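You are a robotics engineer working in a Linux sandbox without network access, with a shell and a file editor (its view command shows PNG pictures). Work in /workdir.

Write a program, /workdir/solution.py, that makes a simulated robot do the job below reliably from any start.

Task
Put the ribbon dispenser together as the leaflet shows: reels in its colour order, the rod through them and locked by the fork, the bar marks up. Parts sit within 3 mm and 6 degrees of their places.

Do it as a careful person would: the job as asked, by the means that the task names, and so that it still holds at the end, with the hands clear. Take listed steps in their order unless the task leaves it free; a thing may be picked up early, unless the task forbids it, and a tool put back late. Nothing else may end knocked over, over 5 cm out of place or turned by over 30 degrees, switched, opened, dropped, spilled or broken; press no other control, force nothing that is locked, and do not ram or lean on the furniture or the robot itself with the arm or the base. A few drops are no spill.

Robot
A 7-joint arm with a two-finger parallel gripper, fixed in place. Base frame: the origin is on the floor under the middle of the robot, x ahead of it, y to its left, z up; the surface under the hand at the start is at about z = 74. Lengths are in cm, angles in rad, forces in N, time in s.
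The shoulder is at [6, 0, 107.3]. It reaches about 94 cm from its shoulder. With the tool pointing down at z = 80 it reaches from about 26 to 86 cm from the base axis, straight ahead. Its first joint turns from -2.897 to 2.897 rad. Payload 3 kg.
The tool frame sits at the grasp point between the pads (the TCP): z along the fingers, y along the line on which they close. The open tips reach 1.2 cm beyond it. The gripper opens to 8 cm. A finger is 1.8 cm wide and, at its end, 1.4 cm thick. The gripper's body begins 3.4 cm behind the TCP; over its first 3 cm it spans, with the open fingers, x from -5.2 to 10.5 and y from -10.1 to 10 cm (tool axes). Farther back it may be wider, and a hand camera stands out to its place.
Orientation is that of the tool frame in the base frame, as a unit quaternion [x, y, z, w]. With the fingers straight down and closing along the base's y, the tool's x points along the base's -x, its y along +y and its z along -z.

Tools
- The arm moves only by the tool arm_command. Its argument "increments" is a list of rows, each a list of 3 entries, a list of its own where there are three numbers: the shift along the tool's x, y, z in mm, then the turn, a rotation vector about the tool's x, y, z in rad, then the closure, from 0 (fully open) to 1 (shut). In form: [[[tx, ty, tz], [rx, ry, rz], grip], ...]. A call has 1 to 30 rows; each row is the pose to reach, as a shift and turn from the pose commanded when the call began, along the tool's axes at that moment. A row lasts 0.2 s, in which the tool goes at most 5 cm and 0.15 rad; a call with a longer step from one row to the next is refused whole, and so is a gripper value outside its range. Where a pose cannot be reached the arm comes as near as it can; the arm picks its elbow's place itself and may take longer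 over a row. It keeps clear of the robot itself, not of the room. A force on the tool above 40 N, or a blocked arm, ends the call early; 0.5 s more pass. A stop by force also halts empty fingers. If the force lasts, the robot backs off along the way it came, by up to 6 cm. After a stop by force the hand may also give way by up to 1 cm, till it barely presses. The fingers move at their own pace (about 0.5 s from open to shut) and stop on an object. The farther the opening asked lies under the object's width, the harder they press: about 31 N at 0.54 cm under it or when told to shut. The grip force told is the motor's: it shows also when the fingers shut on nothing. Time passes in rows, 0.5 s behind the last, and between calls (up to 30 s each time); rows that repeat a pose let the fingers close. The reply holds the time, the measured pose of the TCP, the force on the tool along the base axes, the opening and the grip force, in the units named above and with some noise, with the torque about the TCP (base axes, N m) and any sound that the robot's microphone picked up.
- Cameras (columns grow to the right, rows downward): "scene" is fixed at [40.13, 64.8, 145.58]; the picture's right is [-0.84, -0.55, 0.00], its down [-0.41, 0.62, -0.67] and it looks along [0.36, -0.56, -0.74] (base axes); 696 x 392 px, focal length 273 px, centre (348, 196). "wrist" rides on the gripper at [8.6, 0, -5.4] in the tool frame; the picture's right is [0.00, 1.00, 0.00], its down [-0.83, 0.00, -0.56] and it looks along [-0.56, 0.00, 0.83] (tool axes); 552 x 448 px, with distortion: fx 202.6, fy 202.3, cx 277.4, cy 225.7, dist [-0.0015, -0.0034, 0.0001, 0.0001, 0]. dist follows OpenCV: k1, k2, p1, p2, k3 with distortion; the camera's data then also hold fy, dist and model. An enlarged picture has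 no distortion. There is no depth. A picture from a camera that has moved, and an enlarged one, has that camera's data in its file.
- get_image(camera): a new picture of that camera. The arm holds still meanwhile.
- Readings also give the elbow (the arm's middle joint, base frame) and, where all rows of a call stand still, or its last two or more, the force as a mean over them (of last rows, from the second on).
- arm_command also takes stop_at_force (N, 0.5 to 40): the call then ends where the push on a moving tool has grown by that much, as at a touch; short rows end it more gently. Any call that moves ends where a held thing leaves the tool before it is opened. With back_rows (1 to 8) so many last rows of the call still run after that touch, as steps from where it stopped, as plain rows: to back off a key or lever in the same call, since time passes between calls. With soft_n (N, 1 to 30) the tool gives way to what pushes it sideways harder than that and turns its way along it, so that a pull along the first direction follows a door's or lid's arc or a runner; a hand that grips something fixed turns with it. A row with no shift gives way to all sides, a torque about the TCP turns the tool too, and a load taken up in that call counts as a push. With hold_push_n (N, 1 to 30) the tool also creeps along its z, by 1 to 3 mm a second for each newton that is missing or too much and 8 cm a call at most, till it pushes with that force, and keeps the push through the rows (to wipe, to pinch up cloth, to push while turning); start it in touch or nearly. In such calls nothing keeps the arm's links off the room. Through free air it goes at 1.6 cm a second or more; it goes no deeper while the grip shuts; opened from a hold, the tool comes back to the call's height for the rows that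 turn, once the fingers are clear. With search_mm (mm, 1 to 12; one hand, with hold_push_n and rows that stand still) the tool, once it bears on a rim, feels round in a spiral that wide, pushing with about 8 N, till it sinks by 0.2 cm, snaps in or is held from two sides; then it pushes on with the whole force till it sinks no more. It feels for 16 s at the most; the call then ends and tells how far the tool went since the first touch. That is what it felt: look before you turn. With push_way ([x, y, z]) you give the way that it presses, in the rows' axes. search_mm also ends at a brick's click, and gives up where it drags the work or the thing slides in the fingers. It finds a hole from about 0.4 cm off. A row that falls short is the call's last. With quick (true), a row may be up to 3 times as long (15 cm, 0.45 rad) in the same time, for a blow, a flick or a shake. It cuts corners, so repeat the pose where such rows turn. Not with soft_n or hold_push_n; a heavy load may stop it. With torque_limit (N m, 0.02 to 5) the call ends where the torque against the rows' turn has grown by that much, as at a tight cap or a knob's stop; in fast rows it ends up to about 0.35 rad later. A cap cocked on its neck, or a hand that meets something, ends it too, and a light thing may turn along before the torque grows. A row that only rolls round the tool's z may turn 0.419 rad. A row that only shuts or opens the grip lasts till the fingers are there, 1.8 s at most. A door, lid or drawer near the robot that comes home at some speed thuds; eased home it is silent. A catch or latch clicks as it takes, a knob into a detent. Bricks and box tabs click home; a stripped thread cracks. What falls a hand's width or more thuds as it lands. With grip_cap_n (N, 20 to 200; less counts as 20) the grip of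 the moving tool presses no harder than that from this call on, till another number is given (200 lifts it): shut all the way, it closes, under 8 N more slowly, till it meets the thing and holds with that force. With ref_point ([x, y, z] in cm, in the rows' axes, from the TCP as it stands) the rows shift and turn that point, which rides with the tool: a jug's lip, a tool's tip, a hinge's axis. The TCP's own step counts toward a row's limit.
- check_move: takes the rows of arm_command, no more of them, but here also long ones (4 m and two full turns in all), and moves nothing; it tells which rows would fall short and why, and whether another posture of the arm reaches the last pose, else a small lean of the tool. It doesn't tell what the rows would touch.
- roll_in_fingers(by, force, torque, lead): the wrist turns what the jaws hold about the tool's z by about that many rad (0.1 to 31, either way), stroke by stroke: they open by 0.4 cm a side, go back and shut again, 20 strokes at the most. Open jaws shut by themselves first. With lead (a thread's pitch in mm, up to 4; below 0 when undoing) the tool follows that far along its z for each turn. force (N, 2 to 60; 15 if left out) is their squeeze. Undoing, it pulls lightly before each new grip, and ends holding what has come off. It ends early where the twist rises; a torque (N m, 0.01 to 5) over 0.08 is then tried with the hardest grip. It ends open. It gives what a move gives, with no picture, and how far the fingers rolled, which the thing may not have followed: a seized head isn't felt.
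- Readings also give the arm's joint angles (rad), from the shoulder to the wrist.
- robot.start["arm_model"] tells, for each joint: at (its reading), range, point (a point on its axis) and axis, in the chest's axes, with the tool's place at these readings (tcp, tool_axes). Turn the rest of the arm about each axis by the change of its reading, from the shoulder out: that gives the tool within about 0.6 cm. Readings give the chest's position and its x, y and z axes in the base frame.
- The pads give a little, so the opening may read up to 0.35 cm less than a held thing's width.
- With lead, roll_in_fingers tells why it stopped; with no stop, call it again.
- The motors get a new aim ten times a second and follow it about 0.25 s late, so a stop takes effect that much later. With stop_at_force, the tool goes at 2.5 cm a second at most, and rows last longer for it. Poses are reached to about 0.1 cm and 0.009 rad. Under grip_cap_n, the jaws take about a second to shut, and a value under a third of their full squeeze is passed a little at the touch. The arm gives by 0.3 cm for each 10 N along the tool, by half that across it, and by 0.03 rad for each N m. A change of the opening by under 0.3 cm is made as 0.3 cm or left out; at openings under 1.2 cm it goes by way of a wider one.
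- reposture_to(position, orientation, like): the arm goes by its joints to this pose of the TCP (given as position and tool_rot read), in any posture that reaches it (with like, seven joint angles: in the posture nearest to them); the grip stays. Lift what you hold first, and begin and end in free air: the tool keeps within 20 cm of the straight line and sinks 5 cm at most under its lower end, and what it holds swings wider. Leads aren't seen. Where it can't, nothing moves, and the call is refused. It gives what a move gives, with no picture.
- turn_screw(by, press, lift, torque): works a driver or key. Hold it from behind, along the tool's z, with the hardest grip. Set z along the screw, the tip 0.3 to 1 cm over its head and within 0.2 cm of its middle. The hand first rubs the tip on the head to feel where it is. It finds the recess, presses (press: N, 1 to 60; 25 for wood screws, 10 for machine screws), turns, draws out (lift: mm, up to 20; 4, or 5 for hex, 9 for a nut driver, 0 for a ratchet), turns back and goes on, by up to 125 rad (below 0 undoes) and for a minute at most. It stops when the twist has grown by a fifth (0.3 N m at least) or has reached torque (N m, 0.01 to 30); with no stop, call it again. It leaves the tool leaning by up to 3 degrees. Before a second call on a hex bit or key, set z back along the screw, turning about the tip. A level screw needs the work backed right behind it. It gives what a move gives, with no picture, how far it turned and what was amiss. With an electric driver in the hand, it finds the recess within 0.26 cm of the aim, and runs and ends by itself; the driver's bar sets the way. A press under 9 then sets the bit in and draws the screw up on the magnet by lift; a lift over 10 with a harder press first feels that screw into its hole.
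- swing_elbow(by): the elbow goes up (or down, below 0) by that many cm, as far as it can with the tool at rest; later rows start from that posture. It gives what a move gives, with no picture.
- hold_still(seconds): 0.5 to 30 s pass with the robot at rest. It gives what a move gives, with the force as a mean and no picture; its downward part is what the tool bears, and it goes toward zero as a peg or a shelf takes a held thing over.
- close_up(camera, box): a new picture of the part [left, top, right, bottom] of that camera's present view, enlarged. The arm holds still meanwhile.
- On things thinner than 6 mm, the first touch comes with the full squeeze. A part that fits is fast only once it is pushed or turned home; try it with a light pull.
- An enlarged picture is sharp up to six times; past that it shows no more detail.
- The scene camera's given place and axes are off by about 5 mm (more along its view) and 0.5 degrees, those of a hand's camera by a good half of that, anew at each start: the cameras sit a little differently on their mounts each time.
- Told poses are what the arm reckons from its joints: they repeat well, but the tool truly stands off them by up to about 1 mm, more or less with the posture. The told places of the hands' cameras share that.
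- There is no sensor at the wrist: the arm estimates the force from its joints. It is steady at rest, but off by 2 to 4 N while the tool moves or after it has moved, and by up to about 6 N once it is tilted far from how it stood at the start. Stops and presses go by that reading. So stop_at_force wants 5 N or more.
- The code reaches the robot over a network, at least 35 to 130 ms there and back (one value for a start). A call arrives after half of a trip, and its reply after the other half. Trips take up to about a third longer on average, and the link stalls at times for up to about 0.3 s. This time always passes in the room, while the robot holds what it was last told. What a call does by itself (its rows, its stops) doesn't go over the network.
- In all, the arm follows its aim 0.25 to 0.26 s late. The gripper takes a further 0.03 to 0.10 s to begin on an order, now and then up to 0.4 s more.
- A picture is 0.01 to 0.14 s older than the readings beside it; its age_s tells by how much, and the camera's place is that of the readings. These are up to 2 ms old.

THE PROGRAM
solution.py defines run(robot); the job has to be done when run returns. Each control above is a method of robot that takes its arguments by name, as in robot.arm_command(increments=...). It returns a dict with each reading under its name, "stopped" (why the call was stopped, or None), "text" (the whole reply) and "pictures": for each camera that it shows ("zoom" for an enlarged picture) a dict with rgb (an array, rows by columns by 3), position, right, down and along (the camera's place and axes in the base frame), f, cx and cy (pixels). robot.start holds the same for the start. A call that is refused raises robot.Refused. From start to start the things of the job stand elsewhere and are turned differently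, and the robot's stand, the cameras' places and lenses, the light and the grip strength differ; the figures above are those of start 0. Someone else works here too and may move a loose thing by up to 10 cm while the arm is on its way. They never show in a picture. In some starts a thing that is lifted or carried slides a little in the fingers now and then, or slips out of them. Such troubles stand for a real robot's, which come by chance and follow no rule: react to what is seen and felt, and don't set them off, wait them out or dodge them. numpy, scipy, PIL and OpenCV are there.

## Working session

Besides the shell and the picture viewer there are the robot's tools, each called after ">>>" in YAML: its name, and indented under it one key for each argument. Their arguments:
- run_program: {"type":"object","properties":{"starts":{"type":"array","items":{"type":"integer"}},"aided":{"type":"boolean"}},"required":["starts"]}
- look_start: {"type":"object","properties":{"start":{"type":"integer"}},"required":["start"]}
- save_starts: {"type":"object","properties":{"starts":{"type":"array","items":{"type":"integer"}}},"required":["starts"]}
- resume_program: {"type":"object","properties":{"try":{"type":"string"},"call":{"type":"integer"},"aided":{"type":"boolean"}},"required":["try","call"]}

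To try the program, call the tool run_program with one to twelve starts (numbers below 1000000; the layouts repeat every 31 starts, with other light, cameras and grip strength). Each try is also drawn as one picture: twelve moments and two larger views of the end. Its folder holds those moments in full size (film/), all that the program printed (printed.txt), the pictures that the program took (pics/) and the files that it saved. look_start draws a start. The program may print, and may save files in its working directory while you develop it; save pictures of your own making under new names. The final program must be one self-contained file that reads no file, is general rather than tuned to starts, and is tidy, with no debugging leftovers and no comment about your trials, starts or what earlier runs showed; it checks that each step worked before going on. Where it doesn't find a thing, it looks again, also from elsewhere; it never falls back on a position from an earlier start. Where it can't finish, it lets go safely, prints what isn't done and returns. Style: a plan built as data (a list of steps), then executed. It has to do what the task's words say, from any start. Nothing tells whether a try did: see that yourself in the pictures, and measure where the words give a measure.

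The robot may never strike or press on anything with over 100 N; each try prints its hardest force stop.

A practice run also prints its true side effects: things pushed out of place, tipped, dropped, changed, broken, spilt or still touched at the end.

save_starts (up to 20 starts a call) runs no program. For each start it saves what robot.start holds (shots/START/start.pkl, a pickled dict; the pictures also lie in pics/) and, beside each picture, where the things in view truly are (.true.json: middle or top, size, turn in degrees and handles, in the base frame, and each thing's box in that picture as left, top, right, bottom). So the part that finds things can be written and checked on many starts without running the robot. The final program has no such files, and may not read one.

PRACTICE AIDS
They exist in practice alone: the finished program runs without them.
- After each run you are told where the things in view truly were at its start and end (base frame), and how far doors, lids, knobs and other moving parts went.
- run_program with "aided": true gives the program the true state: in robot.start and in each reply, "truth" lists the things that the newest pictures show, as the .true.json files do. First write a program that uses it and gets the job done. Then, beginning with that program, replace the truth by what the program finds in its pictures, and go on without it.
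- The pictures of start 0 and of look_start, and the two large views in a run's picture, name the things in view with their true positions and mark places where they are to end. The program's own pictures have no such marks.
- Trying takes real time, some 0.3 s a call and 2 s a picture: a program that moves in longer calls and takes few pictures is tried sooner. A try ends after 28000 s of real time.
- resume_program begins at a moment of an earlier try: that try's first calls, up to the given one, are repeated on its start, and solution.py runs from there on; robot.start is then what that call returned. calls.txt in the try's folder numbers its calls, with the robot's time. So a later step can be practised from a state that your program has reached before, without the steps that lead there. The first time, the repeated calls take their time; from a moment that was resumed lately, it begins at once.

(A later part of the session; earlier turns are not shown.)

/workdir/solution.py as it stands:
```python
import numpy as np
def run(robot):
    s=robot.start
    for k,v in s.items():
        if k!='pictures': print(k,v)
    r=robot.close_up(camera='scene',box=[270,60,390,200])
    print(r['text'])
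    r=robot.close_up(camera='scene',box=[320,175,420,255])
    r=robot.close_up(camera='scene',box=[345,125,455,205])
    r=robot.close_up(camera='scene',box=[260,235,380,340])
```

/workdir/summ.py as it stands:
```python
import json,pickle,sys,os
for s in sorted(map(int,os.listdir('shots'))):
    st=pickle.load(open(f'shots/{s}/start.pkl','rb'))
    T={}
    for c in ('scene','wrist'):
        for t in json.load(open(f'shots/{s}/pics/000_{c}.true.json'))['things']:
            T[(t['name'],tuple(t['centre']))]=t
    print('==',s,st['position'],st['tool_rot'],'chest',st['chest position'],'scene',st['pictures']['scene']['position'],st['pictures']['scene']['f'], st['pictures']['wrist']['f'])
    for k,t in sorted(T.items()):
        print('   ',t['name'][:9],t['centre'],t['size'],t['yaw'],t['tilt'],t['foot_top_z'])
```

View /tmp/m0.png

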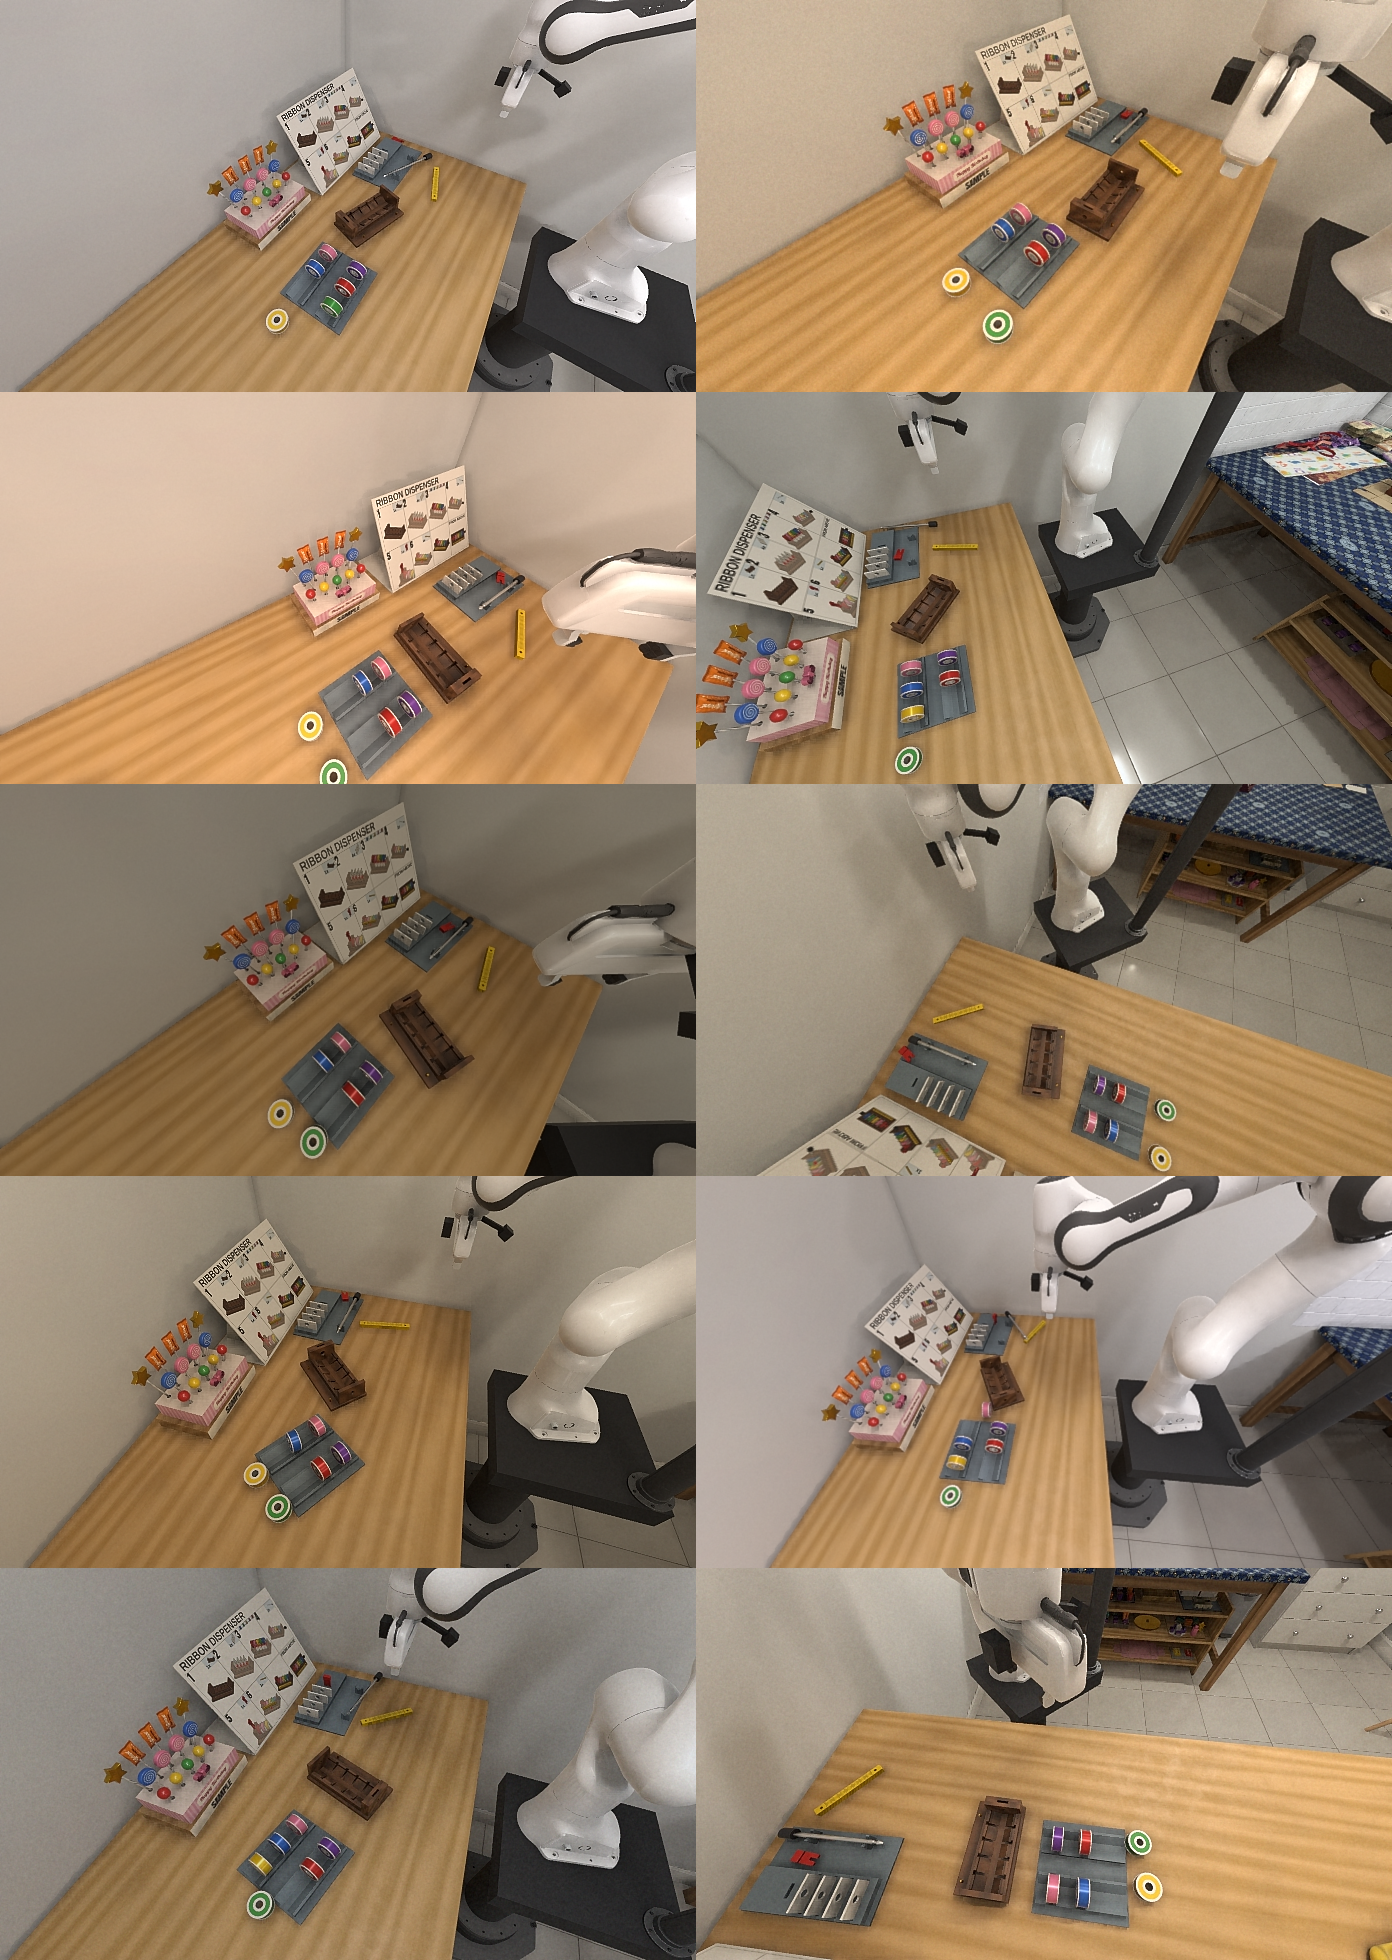

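View /tmp/m1.png

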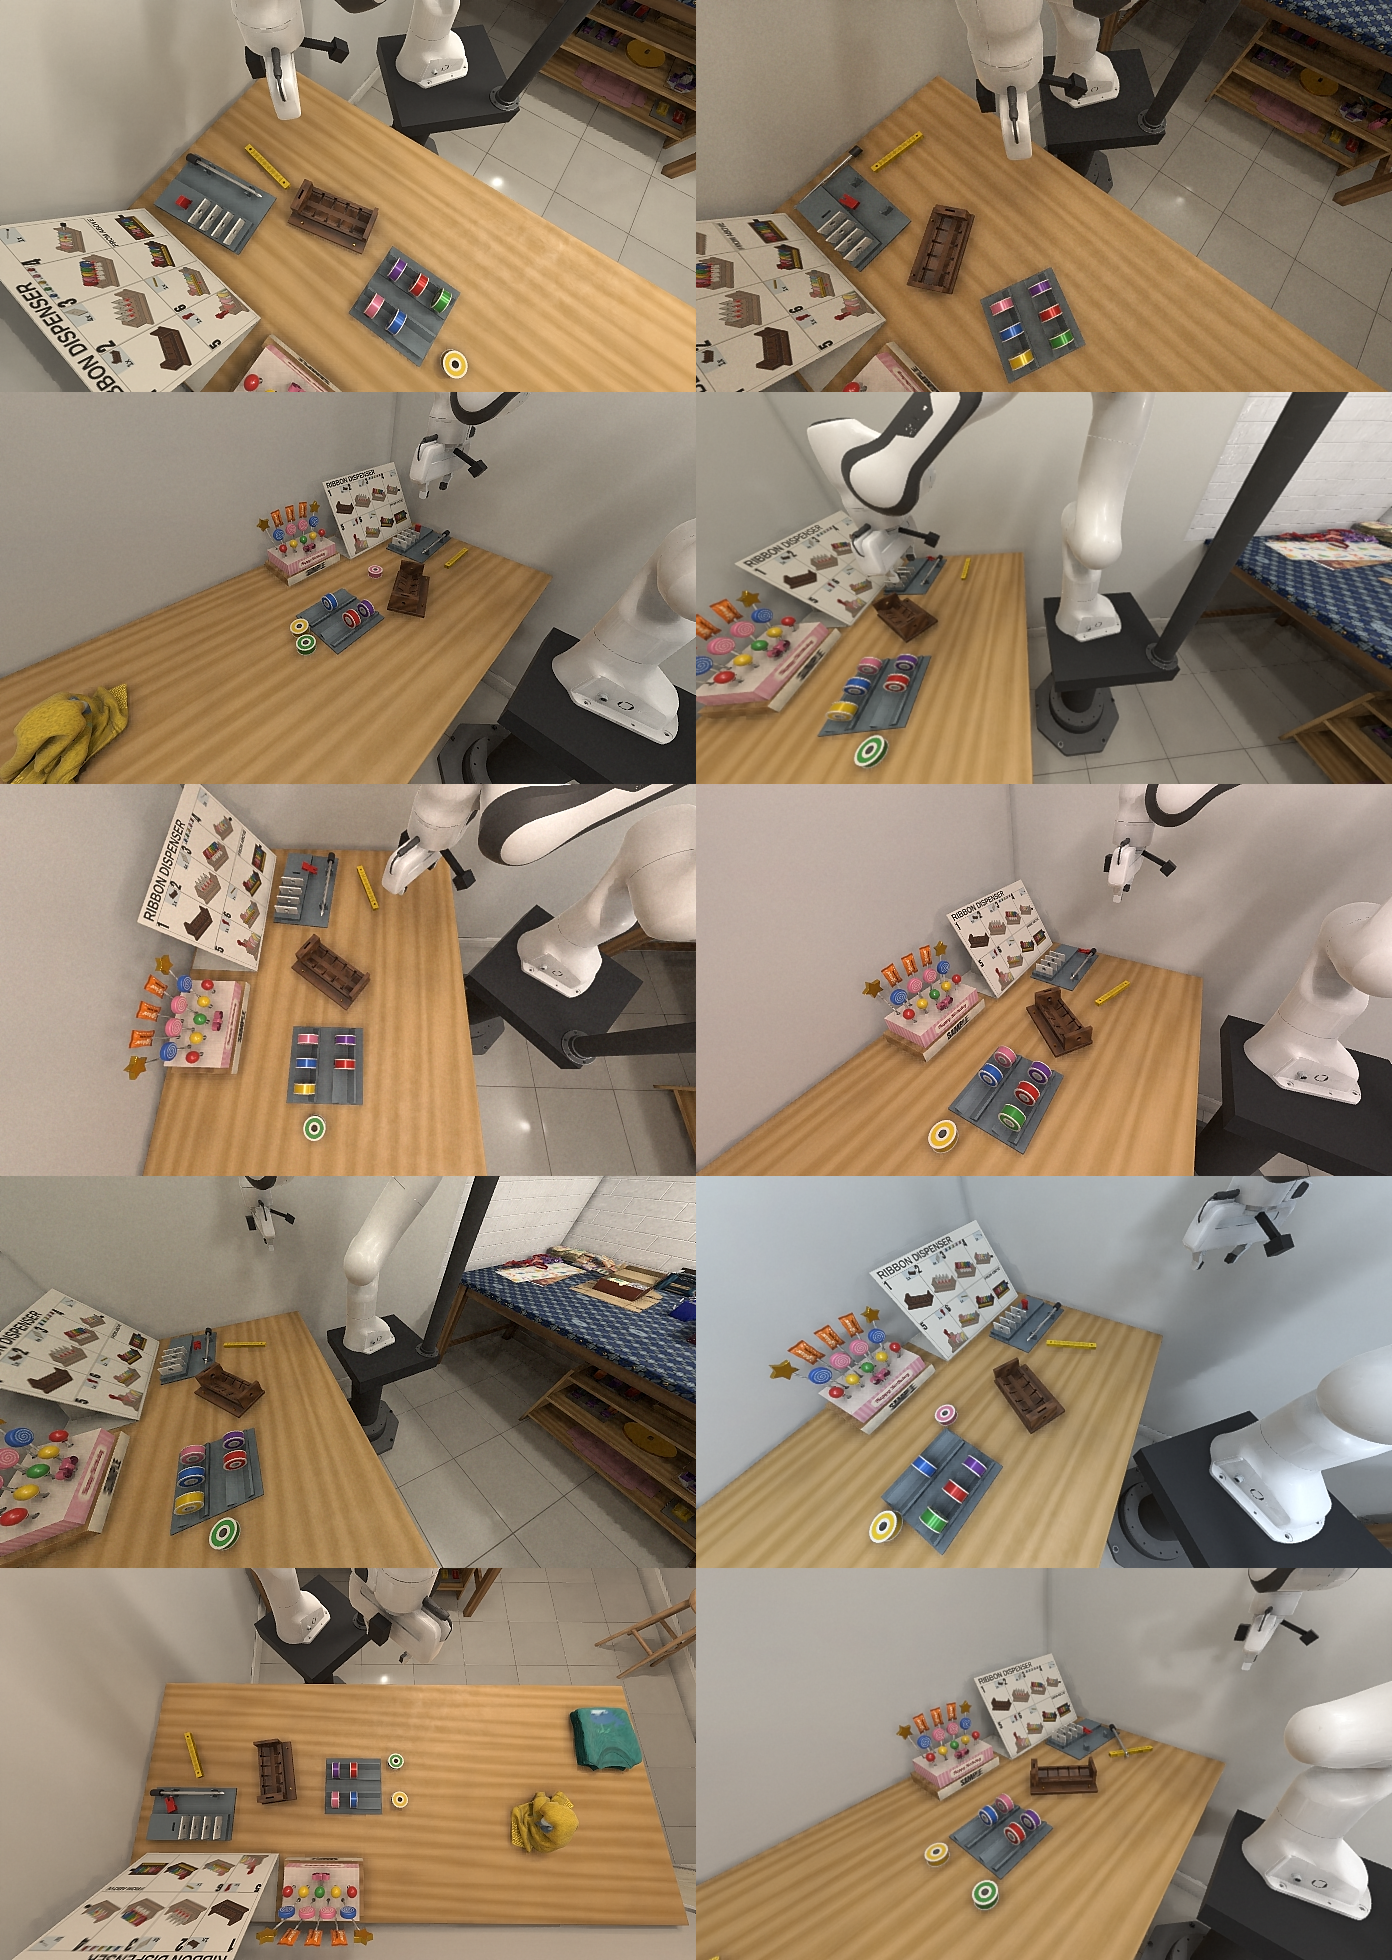

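```bash
cd /workdir; python3 summ.py | sed -n '138,400p' | grep -v "divi" | grep -v "77.2\] \[2.2, 5.2, 5.2\] -[0-9.]* 0 \[74.6, 79.8" | sed 's/\[2.2, 5.2, 5.2\]//;s/\[23.4, 2.4, 2.4\]//;s/\[20.4, 11.4, 6.4\]//;s/\[17.0, 1.8, 1.4\]//;s/\[1.3, 2.4, 5.2\]//'
```

```text
    reel rod [69.7, 26.6, 76.8]  -43.0 0 [75.6, 78.0]
    reel tray [30.1, 64.7, 74.8] [19.0, 19.0, 1.7] -45.0 0 [74.0, 75.7]
    ribbon di [42.9, 49.4, 77.2]  44.0 0 [74.0, 80.4]
    ribbon re [17.0, 68.5, 75.4]  135.0 96 [73.9, 76.9]
    ribbon re [22.1, 75.5, 75.1]  76.0 90 [74.0, 76.2]
== 10 [44.18, 27.49, 103.42] [0.0, 1.0, 0.0, 0.0] chest [-0.01, -0.0, 107.29] scene [ 39.98  64.88 145.5 ] 288.1 202.6
    locking f [75.8, 36.2, 77.4]  -38.0 0 [74.8, 80.0]
    measuring [55.5, 28.1, 74.7]  -54.0 0 [74.0, 75.4]
    parts boa [69.7, 35.7, 75.6] [27.0, 17.0, 3.2] -38.0 0 [74.0, 77.2]
    reel rod [66.3, 30.1, 76.8]  -38.0 0 [75.6, 78.0]
    ribbon di [40.0, 45.4, 77.2]  147.0 0 [74.0, 80.4]
    ribbon re [19.1, 82.0, 75.1]  -27.0 90 [74.0, 76.2]
== 11 [23.39, 35.57, 106.59] [0.0, 1.0, 0.0, 0.0] chest [0.01, 0.0, 107.31] scene [ 21.99  64.87 145.64] 278.7 202.6
    locking f [71.8, 34.0, 75.2]  147.0 90 [74.6, 75.9]
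    measuring [60.0, 19.5, 74.7]  -141.0 0 [74.0, 75.4]
    reel rod [79.1, 25.8, 74.9]  -134.0 2 [73.2, 76.5]
    ribbon di [46.6, 49.5, 77.2]  73.0 0 [74.0, 80.4]
== 12 [54.75, 2.38, 107.85] [0.0, 1.0, 0.0, 0.0] chest [0.0, 0.02, 107.3] scene [ 22.19  64.81 129.61] 254.6 202.6
    locking f [75.5, -29.8, 77.4]  -85.0 0 [74.8, 80.0]
    measuring [53.7, -25.7, 74.7]  93.0 0 [74.0, 75.4]
    reel rod [64.5, -27.1, 76.8]  -85.0 0 [75.6, 78.0]
    reel tray [62.0, 29.5, 74.8] [19.0, 19.0, 1.7] -90.0 0 [74.0, 75.7]
    ribbon di [54.0, 5.3, 77.2]  -62.0 0 [74.0, 80.4]
    ribbon re [60.1, 43.4, 75.1]  -121.0 90 [74.0, 76.2]
    ribbon re [65.7, 41.3, 75.4]  90.0 90 [74.0, 76.8]
    ribbon re [69.4, 5.3, 75.1]  48.0 90 [74.0, 76.2]
== 13 [52.88, 2.01, 101.53] [-0.001, 1.0, 0.0, 0.001] chest [-0.0, -0.01, 107.3] scene [ 21.97  49.73 129.75] 210.2 202.6
    locking f [70.5, -48.2, 74.8]  86.0 92 [74.0, 75.6]
    measuring [50.8, -36.9, 74.7]  -88.0 0 [74.0, 75.4]
    reel rod [65.2, -34.6, 76.8]  -94.0 0 [75.6, 78.0]
    reel tray [62.0, 19.5, 74.8] [19.0, 19.0, 1.7] -90.0 0 [74.0, 75.7]
    ribbon di [65.8, -6.4, 77.2]  -41.0 0 [74.0, 80.4]
    ribbon re [57.2, 33.3, 75.1]  101.0 90 [74.0, 76.2]
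== 14 [40.1, 27.32, 99.69] [0.0, 1.0, 0.0, 0.0] chest [-0.0, 0.02, 107.3] scene [ 22.08  64.93 145.63] 259.3 202.6
    locking f [75.5, 31.2, 76.2]  -138.0 61 [74.3, 78.0]
    measuring [57.9, 22.1, 74.7]  -26.0 0 [74.0, 75.4]
    parts boa [71.2, 36.3, 75.6] [27.0, 17.0, 3.2] -50.0 0 [74.0, 77.2]
    reel rod [66.7, 31.5, 76.8]  -50.0 0 [75.6, 78.0]
    ribbon di [44.0, 50.8, 77.2]  -172.0 0 [74.0, 80.4]
    ribbon re [17.7, 79.9, 75.1]  18.0 90 [74.0, 76.2]
== 15 [52.89, -3.67, 109.16] [-0.001, 1.0, -0.001, 0.0] chest [0.02, 0.01, 107.27] scene [ 40.29  64.44 129.38] 262.1 202.6
    locking f [68.7, -27.6, 75.2]  178.0 90 [74.6, 75.9]
    measuring [50.5, -6.4, 74.7]  -111.0 0 [74.0, 75.4]
    parts boa [71.5, -15.3, 75.6] [27.0, 17.0, 3.2] -92.0 0 [74.0, 77.2]
    reel rod [64.9, -15.9, 76.8]  -92.0 0 [75.6, 78.0]
    ribbon di [61.1, 15.6, 77.2]  142.0 0 [74.0, 80.4]
    ribbon re [67.8, 53.7, 75.1]  -106.0 90 [74.0, 76.2]
== 16 [31.37, -26.54, 107.93] [0.0, 1.0, -0.002, 0.001] chest [0.01, 0.01, 107.29] scene [ 39.9   64.77 129.72] 211.3 202.6
    locking f [69.1, -22.9, 75.2]  -87.0 90 [74.6, 75.9]
    measuring [51.1, -16.4, 74.7]  -22.0 0 [74.0, 75.4]
    reel rod [64.6, -19.3, 76.8]  -92.0 0 [75.6, 78.0]
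    ribbon di [58.1, 8.4, 77.2]  129.0 0 [74.0, 80.4]
    ribbon re [60.7, 48.5, 75.1]  -177.0 90 [74.0, 76.2]
== 17 [41.03, -0.68, 106.03] [0.0, 1.0, 0.0, 0.0] chest [-0.02, 0.0, 107.3] scene [  5.21  49.94 129.56] 222.8 202.6
    locking f [77.4, 35.0, 77.4]  -47.0 0 [74.8, 80.0]
    measuring [54.7, 24.7, 74.7]  -114.0 0 [74.0, 75.4]
    reel rod [67.0, 30.5, 76.8]  -47.0 0 [75.6, 78.0]
    ribbon di [39.4, 44.2, 77.2]  18.0 0 [74.0, 80.4]
    ribbon re [17.9, 79.3, 75.4]  131.0 83 [73.9, 76.9]
    ribbon re [39.8, 66.9, 75.1]  63.0 90 [74.0, 76.2]
== 18 [10.2, 46.93, 107.7] [0.0, 1.0, 0.001, 0.0] chest [0.0, -0.01, 107.29] scene [ 39.95  64.95 145.49] 210.2 202.6
    locking f [80.8, 23.3, 75.2]  73.0 90 [74.6, 75.9]
    measuring [65.5, 14.7, 74.7]  69.0 0 [74.0, 75.4]
    reel rod [73.7, 25.3, 76.8]  -45.0 0 [75.6, 78.0]
    reel tray [33.6, 61.2, 74.8] [19.0, 19.0, 1.7] -45.0 0 [74.0, 75.7]
    ribbon di [49.0, 39.6, 77.2]  -126.0 0 [74.0, 80.4]
    ribbon re [17.5, 65.5, 75.1]  -160.0 90 [74.0, 76.2]
    ribbon re [26.1, 75.1, 75.1]  89.0 90 [74.0, 76.2]
== 19 [28.05, -26.75, 110.0] [0.001, 1.0, 0.0, 0.0] chest [0.0, 0.01, 107.3] scene [ 22.18  64.78 129.64] 277.3 202.6
    locking f [72.2, -22.2, 76.6]  -41.0 90 [76.0, 77.3]
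    measuring [52.4, -21.8, 74.7]  53.0 0 [74.0, 75.4]
    reel rod [58.9, -24.9, 75.8]  -48.0 9 [74.4, 77.2]
    ribbon di [61.8, 8.2, 77.2]  -138.0 0 [74.0, 80.4]
    ribbon re [52.0, 48.6, 75.1]  -95.0 90 [74.0, 76.2]
    ribbon re [68.4, 49.2, 75.1]  135.0 90 [74.0, 76.2]
```

```bash
cd /workdir; cat > lib0.py <<'E'
import numpy as np
from scipy.spatial.transform import Rotation as Rot
def down(yaw_deg=0.0, tilt_deg=0.0):
    """tool down; yaw 0: camera towards robot. tilt>0 swings fingers along yaw direction"""
    return (Rot.from_euler('z',yaw_deg,degrees=True)*Rot.from_euler('y',-tilt_deg,degrees=True)*Rot.from_quat([0,1,0,0])).as_matrix()
class Arm:
    def __init__(s,robot):
        s.r=robot; s.last=robot.start; s.sync(); s.g=1-s.last['grip_width']/8
        s.g=float(np.clip(s.g,0,1))
    def sync(s):
        s.p=np.array(s.last['position'],float); s.R=Rot.from_quat(s.last['tool_rot']).as_matrix()
    def go(s,p,R=None,g=None,step=4.0,rstep=0.13,hold=1,**kw):
        p=np.array(p,float); R=s.R if R is None else R
        if g is not None: s.g=g
        while True:
            d=s.R.T@(p-s.p); w=Rot.from_matrix(s.R.T@R).as_rotvec()
            n=max(1,int(np.ceil(max(np.linalg.norm(d)/step,np.linalg.norm(w)/rstep))))
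            m=min(n,28)
            rows=[[list(d*10*(i+1)/n),list(w*(i+1)/n),s.g] for i in range(m)]
            if m==n: rows+=[rows[-1]]*hold
            s.last=s.r.arm_command(increments=rows,**kw)
            s.p=s.p+s.R@d*m/n; s.R=s.R@Rot.from_rotvec(w*m/n).as_matrix()
            if s.last['stopped']:
                print('stopped',s.last['stopped']); s.sync(); return s.last
            if m==n: return s.last
E
cat lib0.py > solution.py; cat >> solution.py <<'E'
def run(robot):
    a=Arm(robot)
    r=a.go([66,-5,105],down(0,35))
    print(r['text']); print(r.keys(), r['pictures'].keys())
    robot.get_image(camera='wrist')
    robot.close_up(camera='wrist',box=[130,100,430,340])
    r=a.go([72,-5,100],down(0,45))
    print(r['text'])
    robot.get_image(camera='wrist')
    robot.close_up(camera='scene',box=[275,65,391,195])
    robot.close_up(camera='scene',box=[320,75,391,135])
    robot.close_up(camera='scene',box=[320,105,391,165])
    robot.close_up(camera='scene',box=[290,130,361,195])
E
```

```text
(no output)
```

>>> run_program:
  starts: [0]
  aided: true

```text
start 0: the program ran to its end; ended at 4 s after 9 calls; force stops 0; side effects: none; picture: runs/003_start0/film.png
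truly, at the start (base frame, cm): ribbon dispenser middle [63.9, 14.9, 77.2], turned -108.0 degrees; ribbon reel middle [57.2, 39.5, 77.2], turned -90.0 degrees; ribbon reel middle [66.8, 33.7, 77.2], turned -90.0 degrees; ribbon reel middle [66.7, 54.7, 75.1], turned -42.0 degrees; ribbon reel middle [57.2, 45.3, 77.2], turned -90.0 degrees; ribbon reel middle [66.8, 39.5, 77.2], turned -90.0 degrees; reel divider middle [75.7, -3.0, 76.8], turned -90.0 degrees; reel divider middle [75.7, -6.5, 76.8], turned -90.0 degrees; reel divider middle [75.7, -10.0, 76.8], turned -90.0 degrees; reel divider middle [75.7, -13.5, 76.8], turned -90.0 degrees; reel rod middle [64.2, -15.4, 75.1], turned -116.0 degrees; locking fork middle [74.8, -28.3, 74.6], turned -2.0 degrees; measuring bar middle [51.9, -12.2, 74.7], turned -72.0 degrees
truly, at the end (base frame, cm): ribbon dispenser middle [63.9, 14.9, 77.2], turned -108.0 degrees; ribbon reel middle [57.2, 39.5, 77.2], turned -90.0 degrees; ribbon reel middle [66.8, 33.7, 77.2], turned -90.0 degrees; ribbon reel middle [66.7, 54.7, 75.1], turned -42.0 degrees; ribbon reel middle [57.2, 45.3, 77.2], turned -90.0 degrees; ribbon reel middle [66.8, 39.5, 77.2], turned -90.0 degrees; reel divider middle [75.7, -3.0, 76.8], turned -90.0 degrees; reel divider middle [75.7, -6.5, 76.8], turned -90.0 degrees; reel divider middle [75.7, -10.0, 76.8], turned -90.0 degrees; reel divider middle [75.7, -13.5, 76.8], turned -90.0 degrees; reel rod middle [64.2, -15.4, 75.1], turned -116.0 degrees; locking fork middle [74.8, -28.3, 74.6], turned -2.0 degrees; measuring bar middle [51.9, -12.2, 74.7], turned -72.0 degrees; dispenser leaflet middle [92.3, -6.2, 87.3], turned -91.0 degrees; parts board middle [71.5, -13.5, 75.6], turned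 -90.0 degrees
time_s: 2.3
position: [65.93, -5.04, 105.01]
tool_rot: [0.002, 0.954, 0.0, 0.3]
ft_force: [0.1, -0.5, -1.2]
ft_torque: [-0.04, 0.1, -0.14]
grip_width: 8.0
grip_force: 0.1
joint angles: [-0.185, 0.009, 0.119, 2.36, 0.213, 0.168, -0.262]
elbow: [14.49, -0.59, 138.8]
joints allow a turn about the tool's z of: [2.269, -3.316]
chest position: [-0.01, 0.01, 107.3]
chest axes: [[1.0, 0.0, 0.0], [0.0, 1.0, 0.0], [0.0, 0.0, 1.0]]
dict_keys(['stopped', 'text', 'time_s', 'position', 'tool_rot', 'ft_force', 'ft_torque', 'grip_width', 'grip_force', 'joint angles', 'elbow', "joints allow a turn about the tool's z of", 'chest position', 'chest axes', 'truth', 'pictures']) dict_keys([])
time_s: 3.5
position: [71.97, -5.03, 100.07]
tool_rot: [0.001, 0.924, 0.0, 0.383]
ft_force: [-0.7, 0.5, -2.3]
ft_torque: [-0.1, -0.17, -0.12]
grip_width: 8.0
grip_force: 0.0
joint angles: [-0.387, 0.298, 0.396, 2.231, 0.454, -0.173, -0.531]
elbow: [22.61, -3.29, 135.31]
joints allow a turn about the tool's z of: [3.316, -4.712]
chest position: [-0.01, 0.01, 107.3]
chest axes: [[1.0, 0.0, 0.0], [0.0, 1.0, 0.0], [0.0, 0.0, 1.0]]
```

```bash
cd /workdir; ls runs/003_start0/pics; cat runs/003_start0/pics/*4_zoom.json; cat > mont.py <<'E'
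import sys
from PIL import Image
# mont.py out cols scale files...
out,cols,sc=sys.argv[1],int(sys.argv[2]),float(sys.argv[3]); ims=[Image.open(f).convert('RGB') for f in sys.argv[4:]]
ims=[i.resize((int(i.width*sc),int(i.height*sc)),Image.LANCZOS) for i in ims]
w=max(i.width for i in ims);h=max(i.height for i in ims)
M=Image.new('RGB',(w*cols,h*((len(ims)+cols-1)//cols)))
for k,i in enumerate(ims): M.paste(i,((k%cols)*w,(k//cols)*h))
M.save(out)
E
python3 mont.py /tmp/a.png 2 1.3 runs/003_start0/pics/00[1-9]*.png
```

```text
000_scene.json
000_scene.png
000_wrist.json
000_wrist.png
002_wrist.json
002_wrist.png
003_zoom.json
003_zoom.png
005_wrist.json
005_wrist.png
006_zoom.json
006_zoom.png
007_zoom.json
007_zoom.png
008_zoom.json
008_zoom.png
009_zoom.json
009_zoom.pngcat: 'runs/003_start0/pics/*4_zoom.json': No such file or directory
```

View /tmp/a.png

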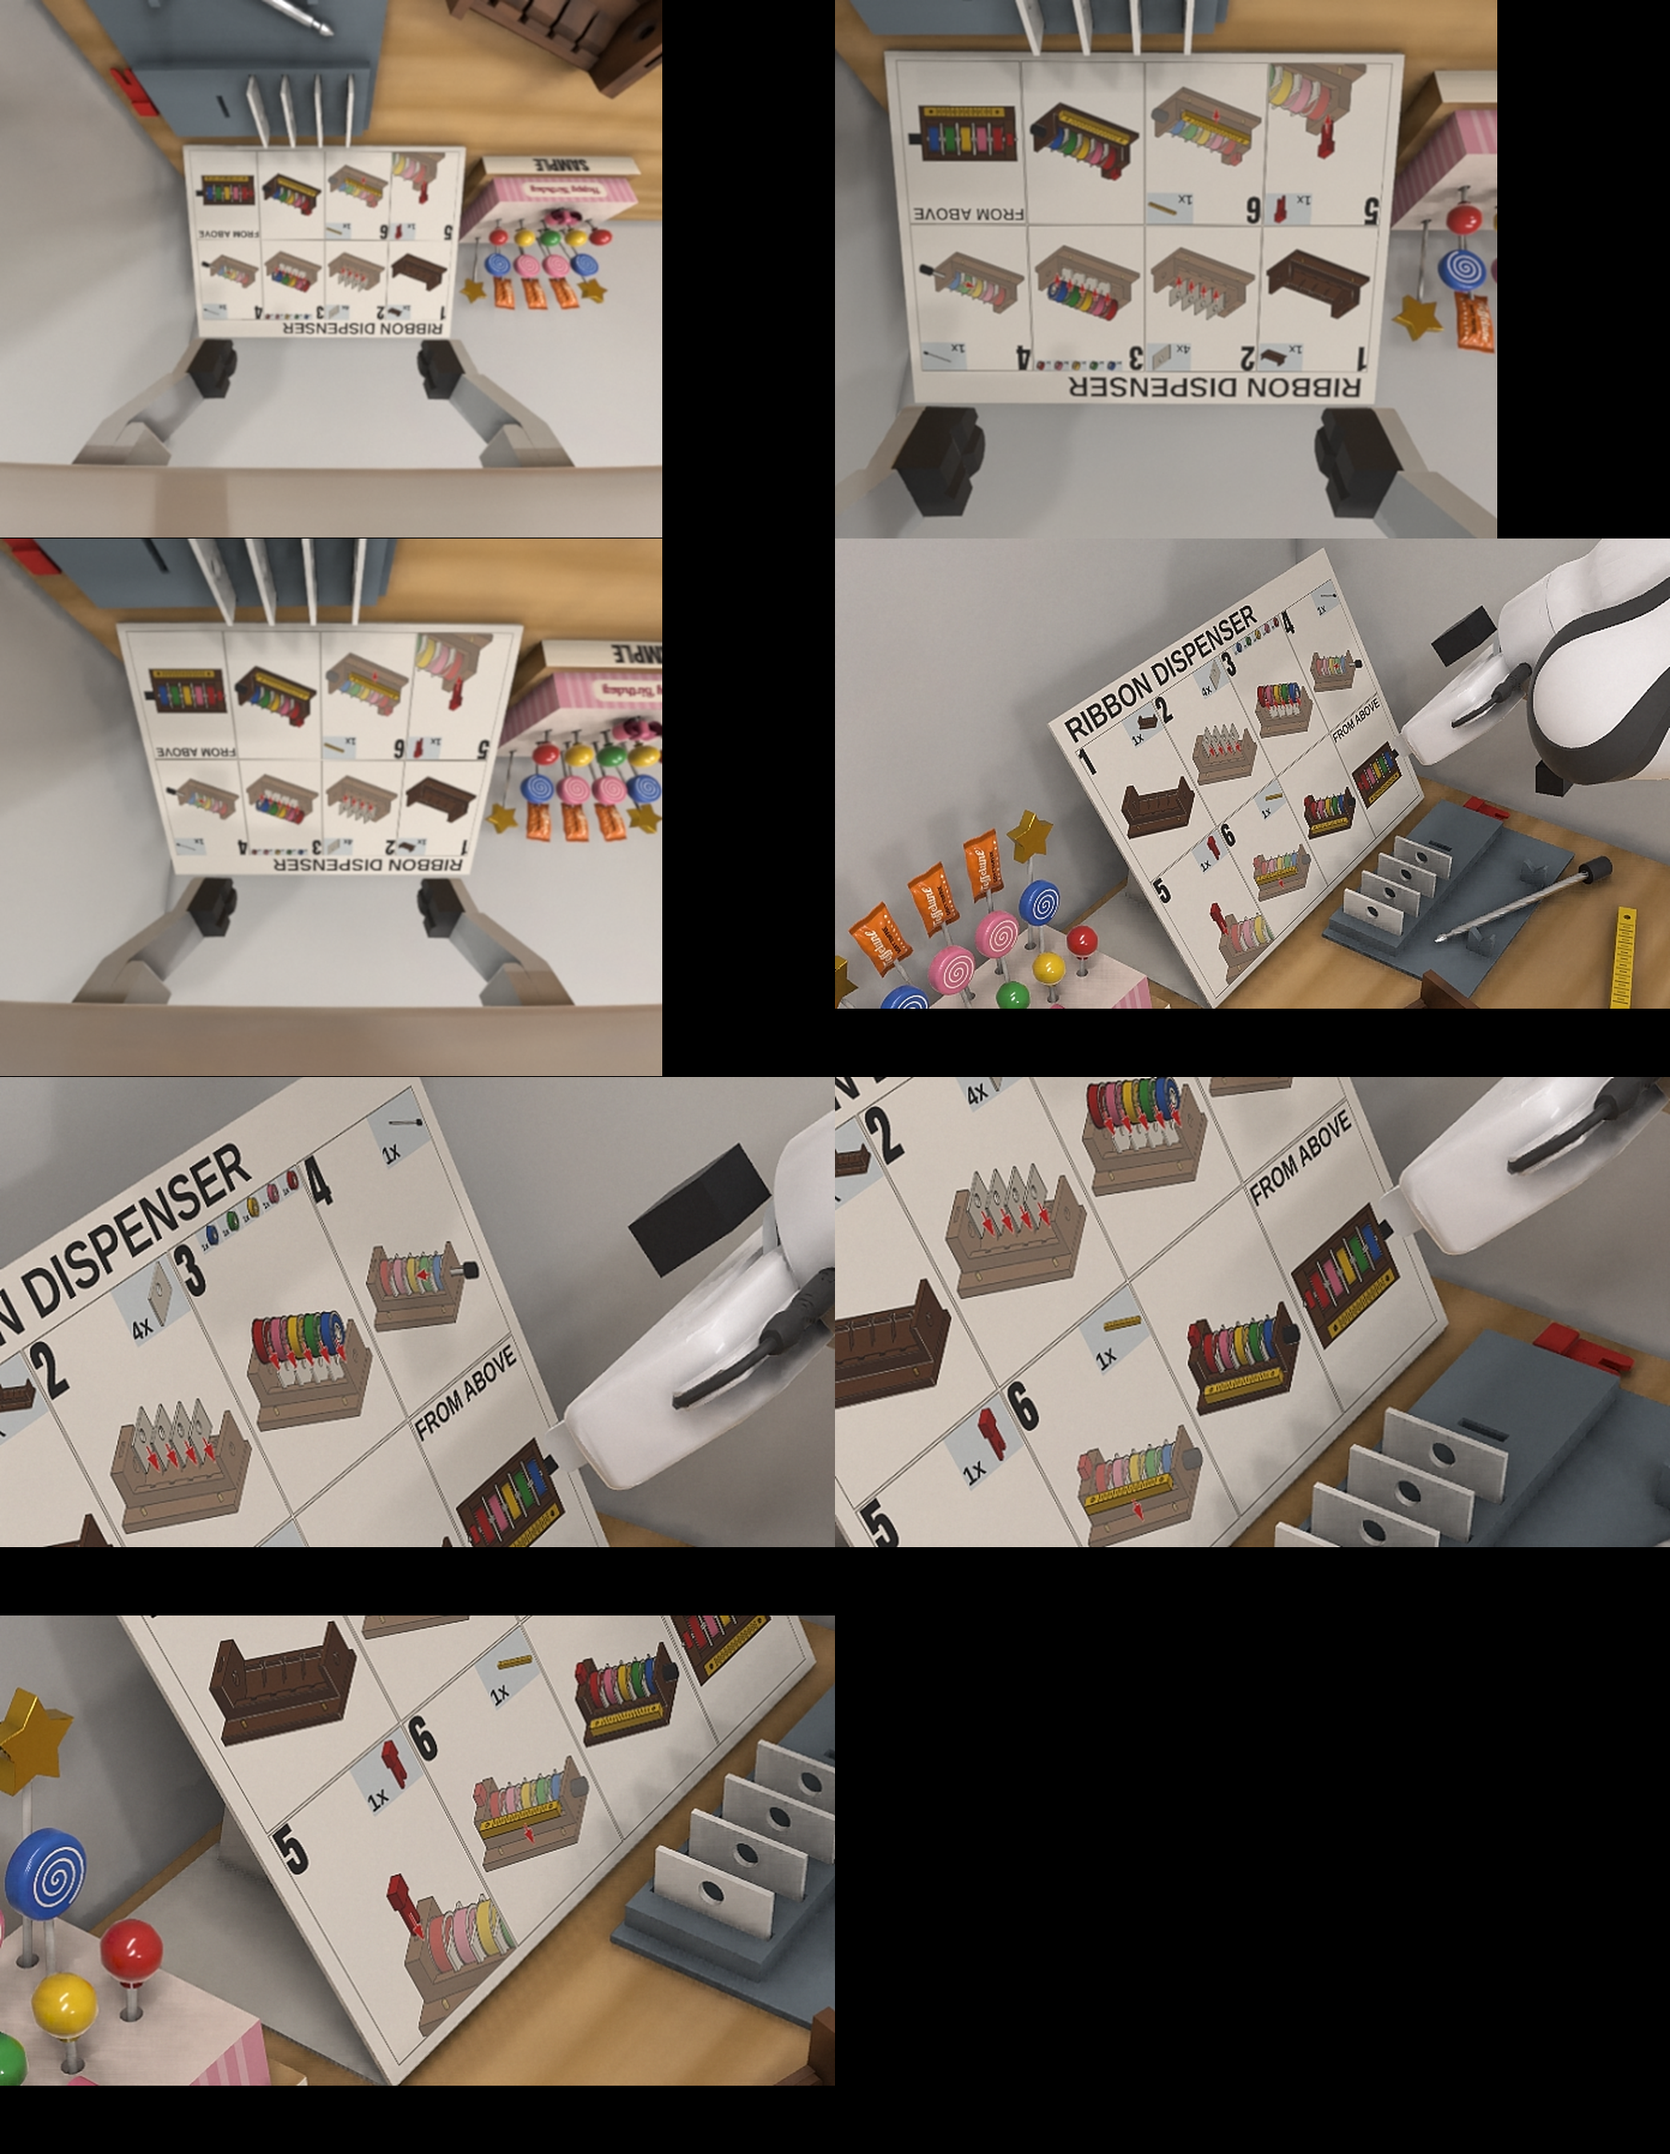

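```bash
cd /workdir; cat >> lib0.py <<'E'
CAMP=np.array([8.6,0,-5.4])
def zoom_at(robot,arm,P,half,cam='wrist'):
    """enlarged picture round world point P, half = half width in cm"""
    if cam=='wrist':
        R=arm.R; c=arm.p+R@CAMP
        ax=np.array([R@[0,1,0],R@[-.8267,0,-.5626],R@[-.5626,0,.8267]]); f,cx,cy,W,H=202.6,277.4,225.7,552,448
    else:
        s=robot.start['pictures']['scene']; c=np.array(s['position']); ax=np.array([s['right'],s['down'],s['along']]); f,cx,cy,W,H=s['f'],s['cx'],s['cy'],696,392
    q=ax@(np.array(P,float)-c); u=cx+f*q[0]/q[2]; v=cy+f*q[1]/q[2]; h=f*half/q[2]; k=h*H/W
    box=[int(max(0,u-h)),int(max(0,v-k)),int(min(W,u+h)),int(min(H,v+k))]
    return robot.close_up(camera=cam,box=box)
def view(arm,P,dist,yaw,tilt,aim=20):
    """put the camera so that P lies aim degrees from tool z, dist away"""
    R=down(yaw,tilt); d=R@[-np.sin(np.radians(aim)),0,np.cos(np.radians(aim))]
    return arm.go(np.array(P)-d*dist-R@CAMP,R,hold=2)
E
cat lib0.py > solution.py; cat >> solution.py <<'E'
def run(robot):
    a=Arm(robot)
    D=np.array([63.9,14.9,77.2]); ex=np.array([np.cos(np.radians(-108)),np.sin(np.radians(-108)),0])
    for yaw,tilt,aim in [(-18,-20,20),(-18,20,30),(72,20,30),(-108,20,30)]:
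        view(a,D,22,yaw,tilt,aim)
        print(a.last['position'],a.last['joint angles'])
        robot.get_image(camera='wrist')
        for k in (-7,0,7): zoom_at(robot,a,D+ex*k,6)
    a.go([45,35,110],down(0,0))
    for yaw in (0,-33,57,123):
        a.go([45,35,115],down(yaw,0),hold=2)
        zoom_at(robot,a,[45,35,122],22,'scene')
E
```

```text
(no output)
```

>>> run_program:
  starts: [0]

```text
start 0: the program ran to its end; ended at 29 s after 29 calls; force stops 0; side effects: none; picture: runs/004_start0/film.png
truly, at the start (base frame, cm): ribbon dispenser middle [63.9, 14.9, 77.2], turned -108.0 degrees; ribbon reel middle [57.2, 39.5, 77.2], turned -90.0 degrees; ribbon reel middle [66.8, 33.7, 77.2], turned -90.0 degrees; ribbon reel middle [66.7, 54.7, 75.1], turned -42.0 degrees; ribbon reel middle [57.2, 45.3, 77.2], turned -90.0 degrees; ribbon reel middle [66.8, 39.5, 77.2], turned -90.0 degrees; reel divider middle [75.7, -3.0, 76.8], turned -90.0 degrees; reel divider middle [75.7, -6.5, 76.8], turned -90.0 degrees; reel divider middle [75.7, -10.0, 76.8], turned -90.0 degrees; reel divider middle [75.7, -13.5, 76.8], turned -90.0 degrees; reel rod middle [64.2, -15.4, 75.1], turned -116.0 degrees; locking fork middle [74.8, -28.3, 74.6], turned -2.0 degrees; measuring bar middle [51.9, -12.2, 74.7], turned -72.0 degrees
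truly, at the end (base frame, cm): ribbon dispenser middle [63.9, 14.9, 77.2], turned -108.0 degrees; ribbon reel middle [57.2, 39.5, 77.2], turned -90.0 degrees; ribbon reel middle [66.8, 33.7, 77.2], turned -90.0 degrees; ribbon reel middle [66.7, 54.7, 75.1], turned -42.0 degrees; ribbon reel middle [57.2, 45.3, 77.2], turned -90.0 degrees; ribbon reel middle [66.8, 39.5, 77.2], turned -90.0 degrees; reel divider middle [75.7, -3.0, 76.8], turned -90.0 degrees; purple ribbon reel middle [57.2, 33.7, 77.2], turned -90.0 degrees; reel tray middle [62.0, 39.5, 74.8], turned -90.0 degrees
[69.76, 12.94, 91.17] [-0.042, 0.686, 0.258, 1.466, -0.002, 1.314, 0.499]
[57.3, 17.0, 89.22] [0.278, 0.208, 0.019, 2.398, -0.689, 0.314, 1.244]
[61.76, 8.27, 89.24] [-0.962, 0.546, 1.03, 2.267, -0.281, 0.478, -1.042]
[66.08, 21.47, 89.19] [1.091, 0.813, -0.845, 1.639, 0.335, 1.155, 2.073]
```

```bash
cd /workdir; ls runs/004_start0/pics/*.png | xargs -n1 basename | tr '\n' ' '; cd runs/004_start0/pics; python3 /workdir/mont.py /tmp/a.png 3 1 003_zoom.png 004_zoom.png 005_zoom.png 008_zoom.png 009_zoom.png 010_zoom.png 013_zoom.png 014_zoom.png 015_zoom.png 018_zoom.png 019_zoom.png 020_zoom.png; python3 /workdir/mont.py /tmp/b.png 2 1 023_zoom.png 025_zoom.png 027_zoom.png 029_zoom.png; cat 003_zoom.json
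```

```text
000_scene.png 000_wrist.png 002_wrist.png 003_zoom.png 004_zoom.png 005_zoom.png 008_wrist.png 009_zoom.png 010_zoom.png 011_zoom.png 013_wrist.png 014_zoom.png 015_zoom.png 016_zoom.png 019_wrist.png 020_zoom.png 021_zoom.png 022_zoom.png 026_zoom.png 028_zoom.png 031_zoom.png 033_zoom.png {"position": [63.8, 14.83, 99.18], "right": [0.3078, 0.9515, -0.0032], "down": [0.9219, -0.2974, 0.2482], "along": [0.2352, -0.0793, -0.9687], "f": 979.1, "cx": -41.7, "cy": 475.4, "age_s": 0.034}Traceback (most recent call last):
  File "/workdir/mont.py", line 4, in <module>
    out,cols,sc=sys.argv[1],int(sys.argv[2]),float(sys.argv[3]); ims=[Image.open(f).convert('RGB') for f in sys.argv[4:]]
                                                                      ~~~~~~~~~~^^^
    fp = builtins.open(filename, "rb")
FileNotFoundError: [Errno 2] No such file or directory: '008_zoom.png'
Traceback (most recent call last):
  File "/workdir/mont.py", line 4, in <module>
    out,cols,sc=sys.argv[1],int(sys.argv[2]),float(sys.argv[3]); ims=[Image.open(f).convert('RGB') for f in sys.argv[4:]]
                                                                      ~~~~~~~~~~^^^
FileNotFoundError: [Errno 2] No such file or directory: '023_zoom.png'
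```

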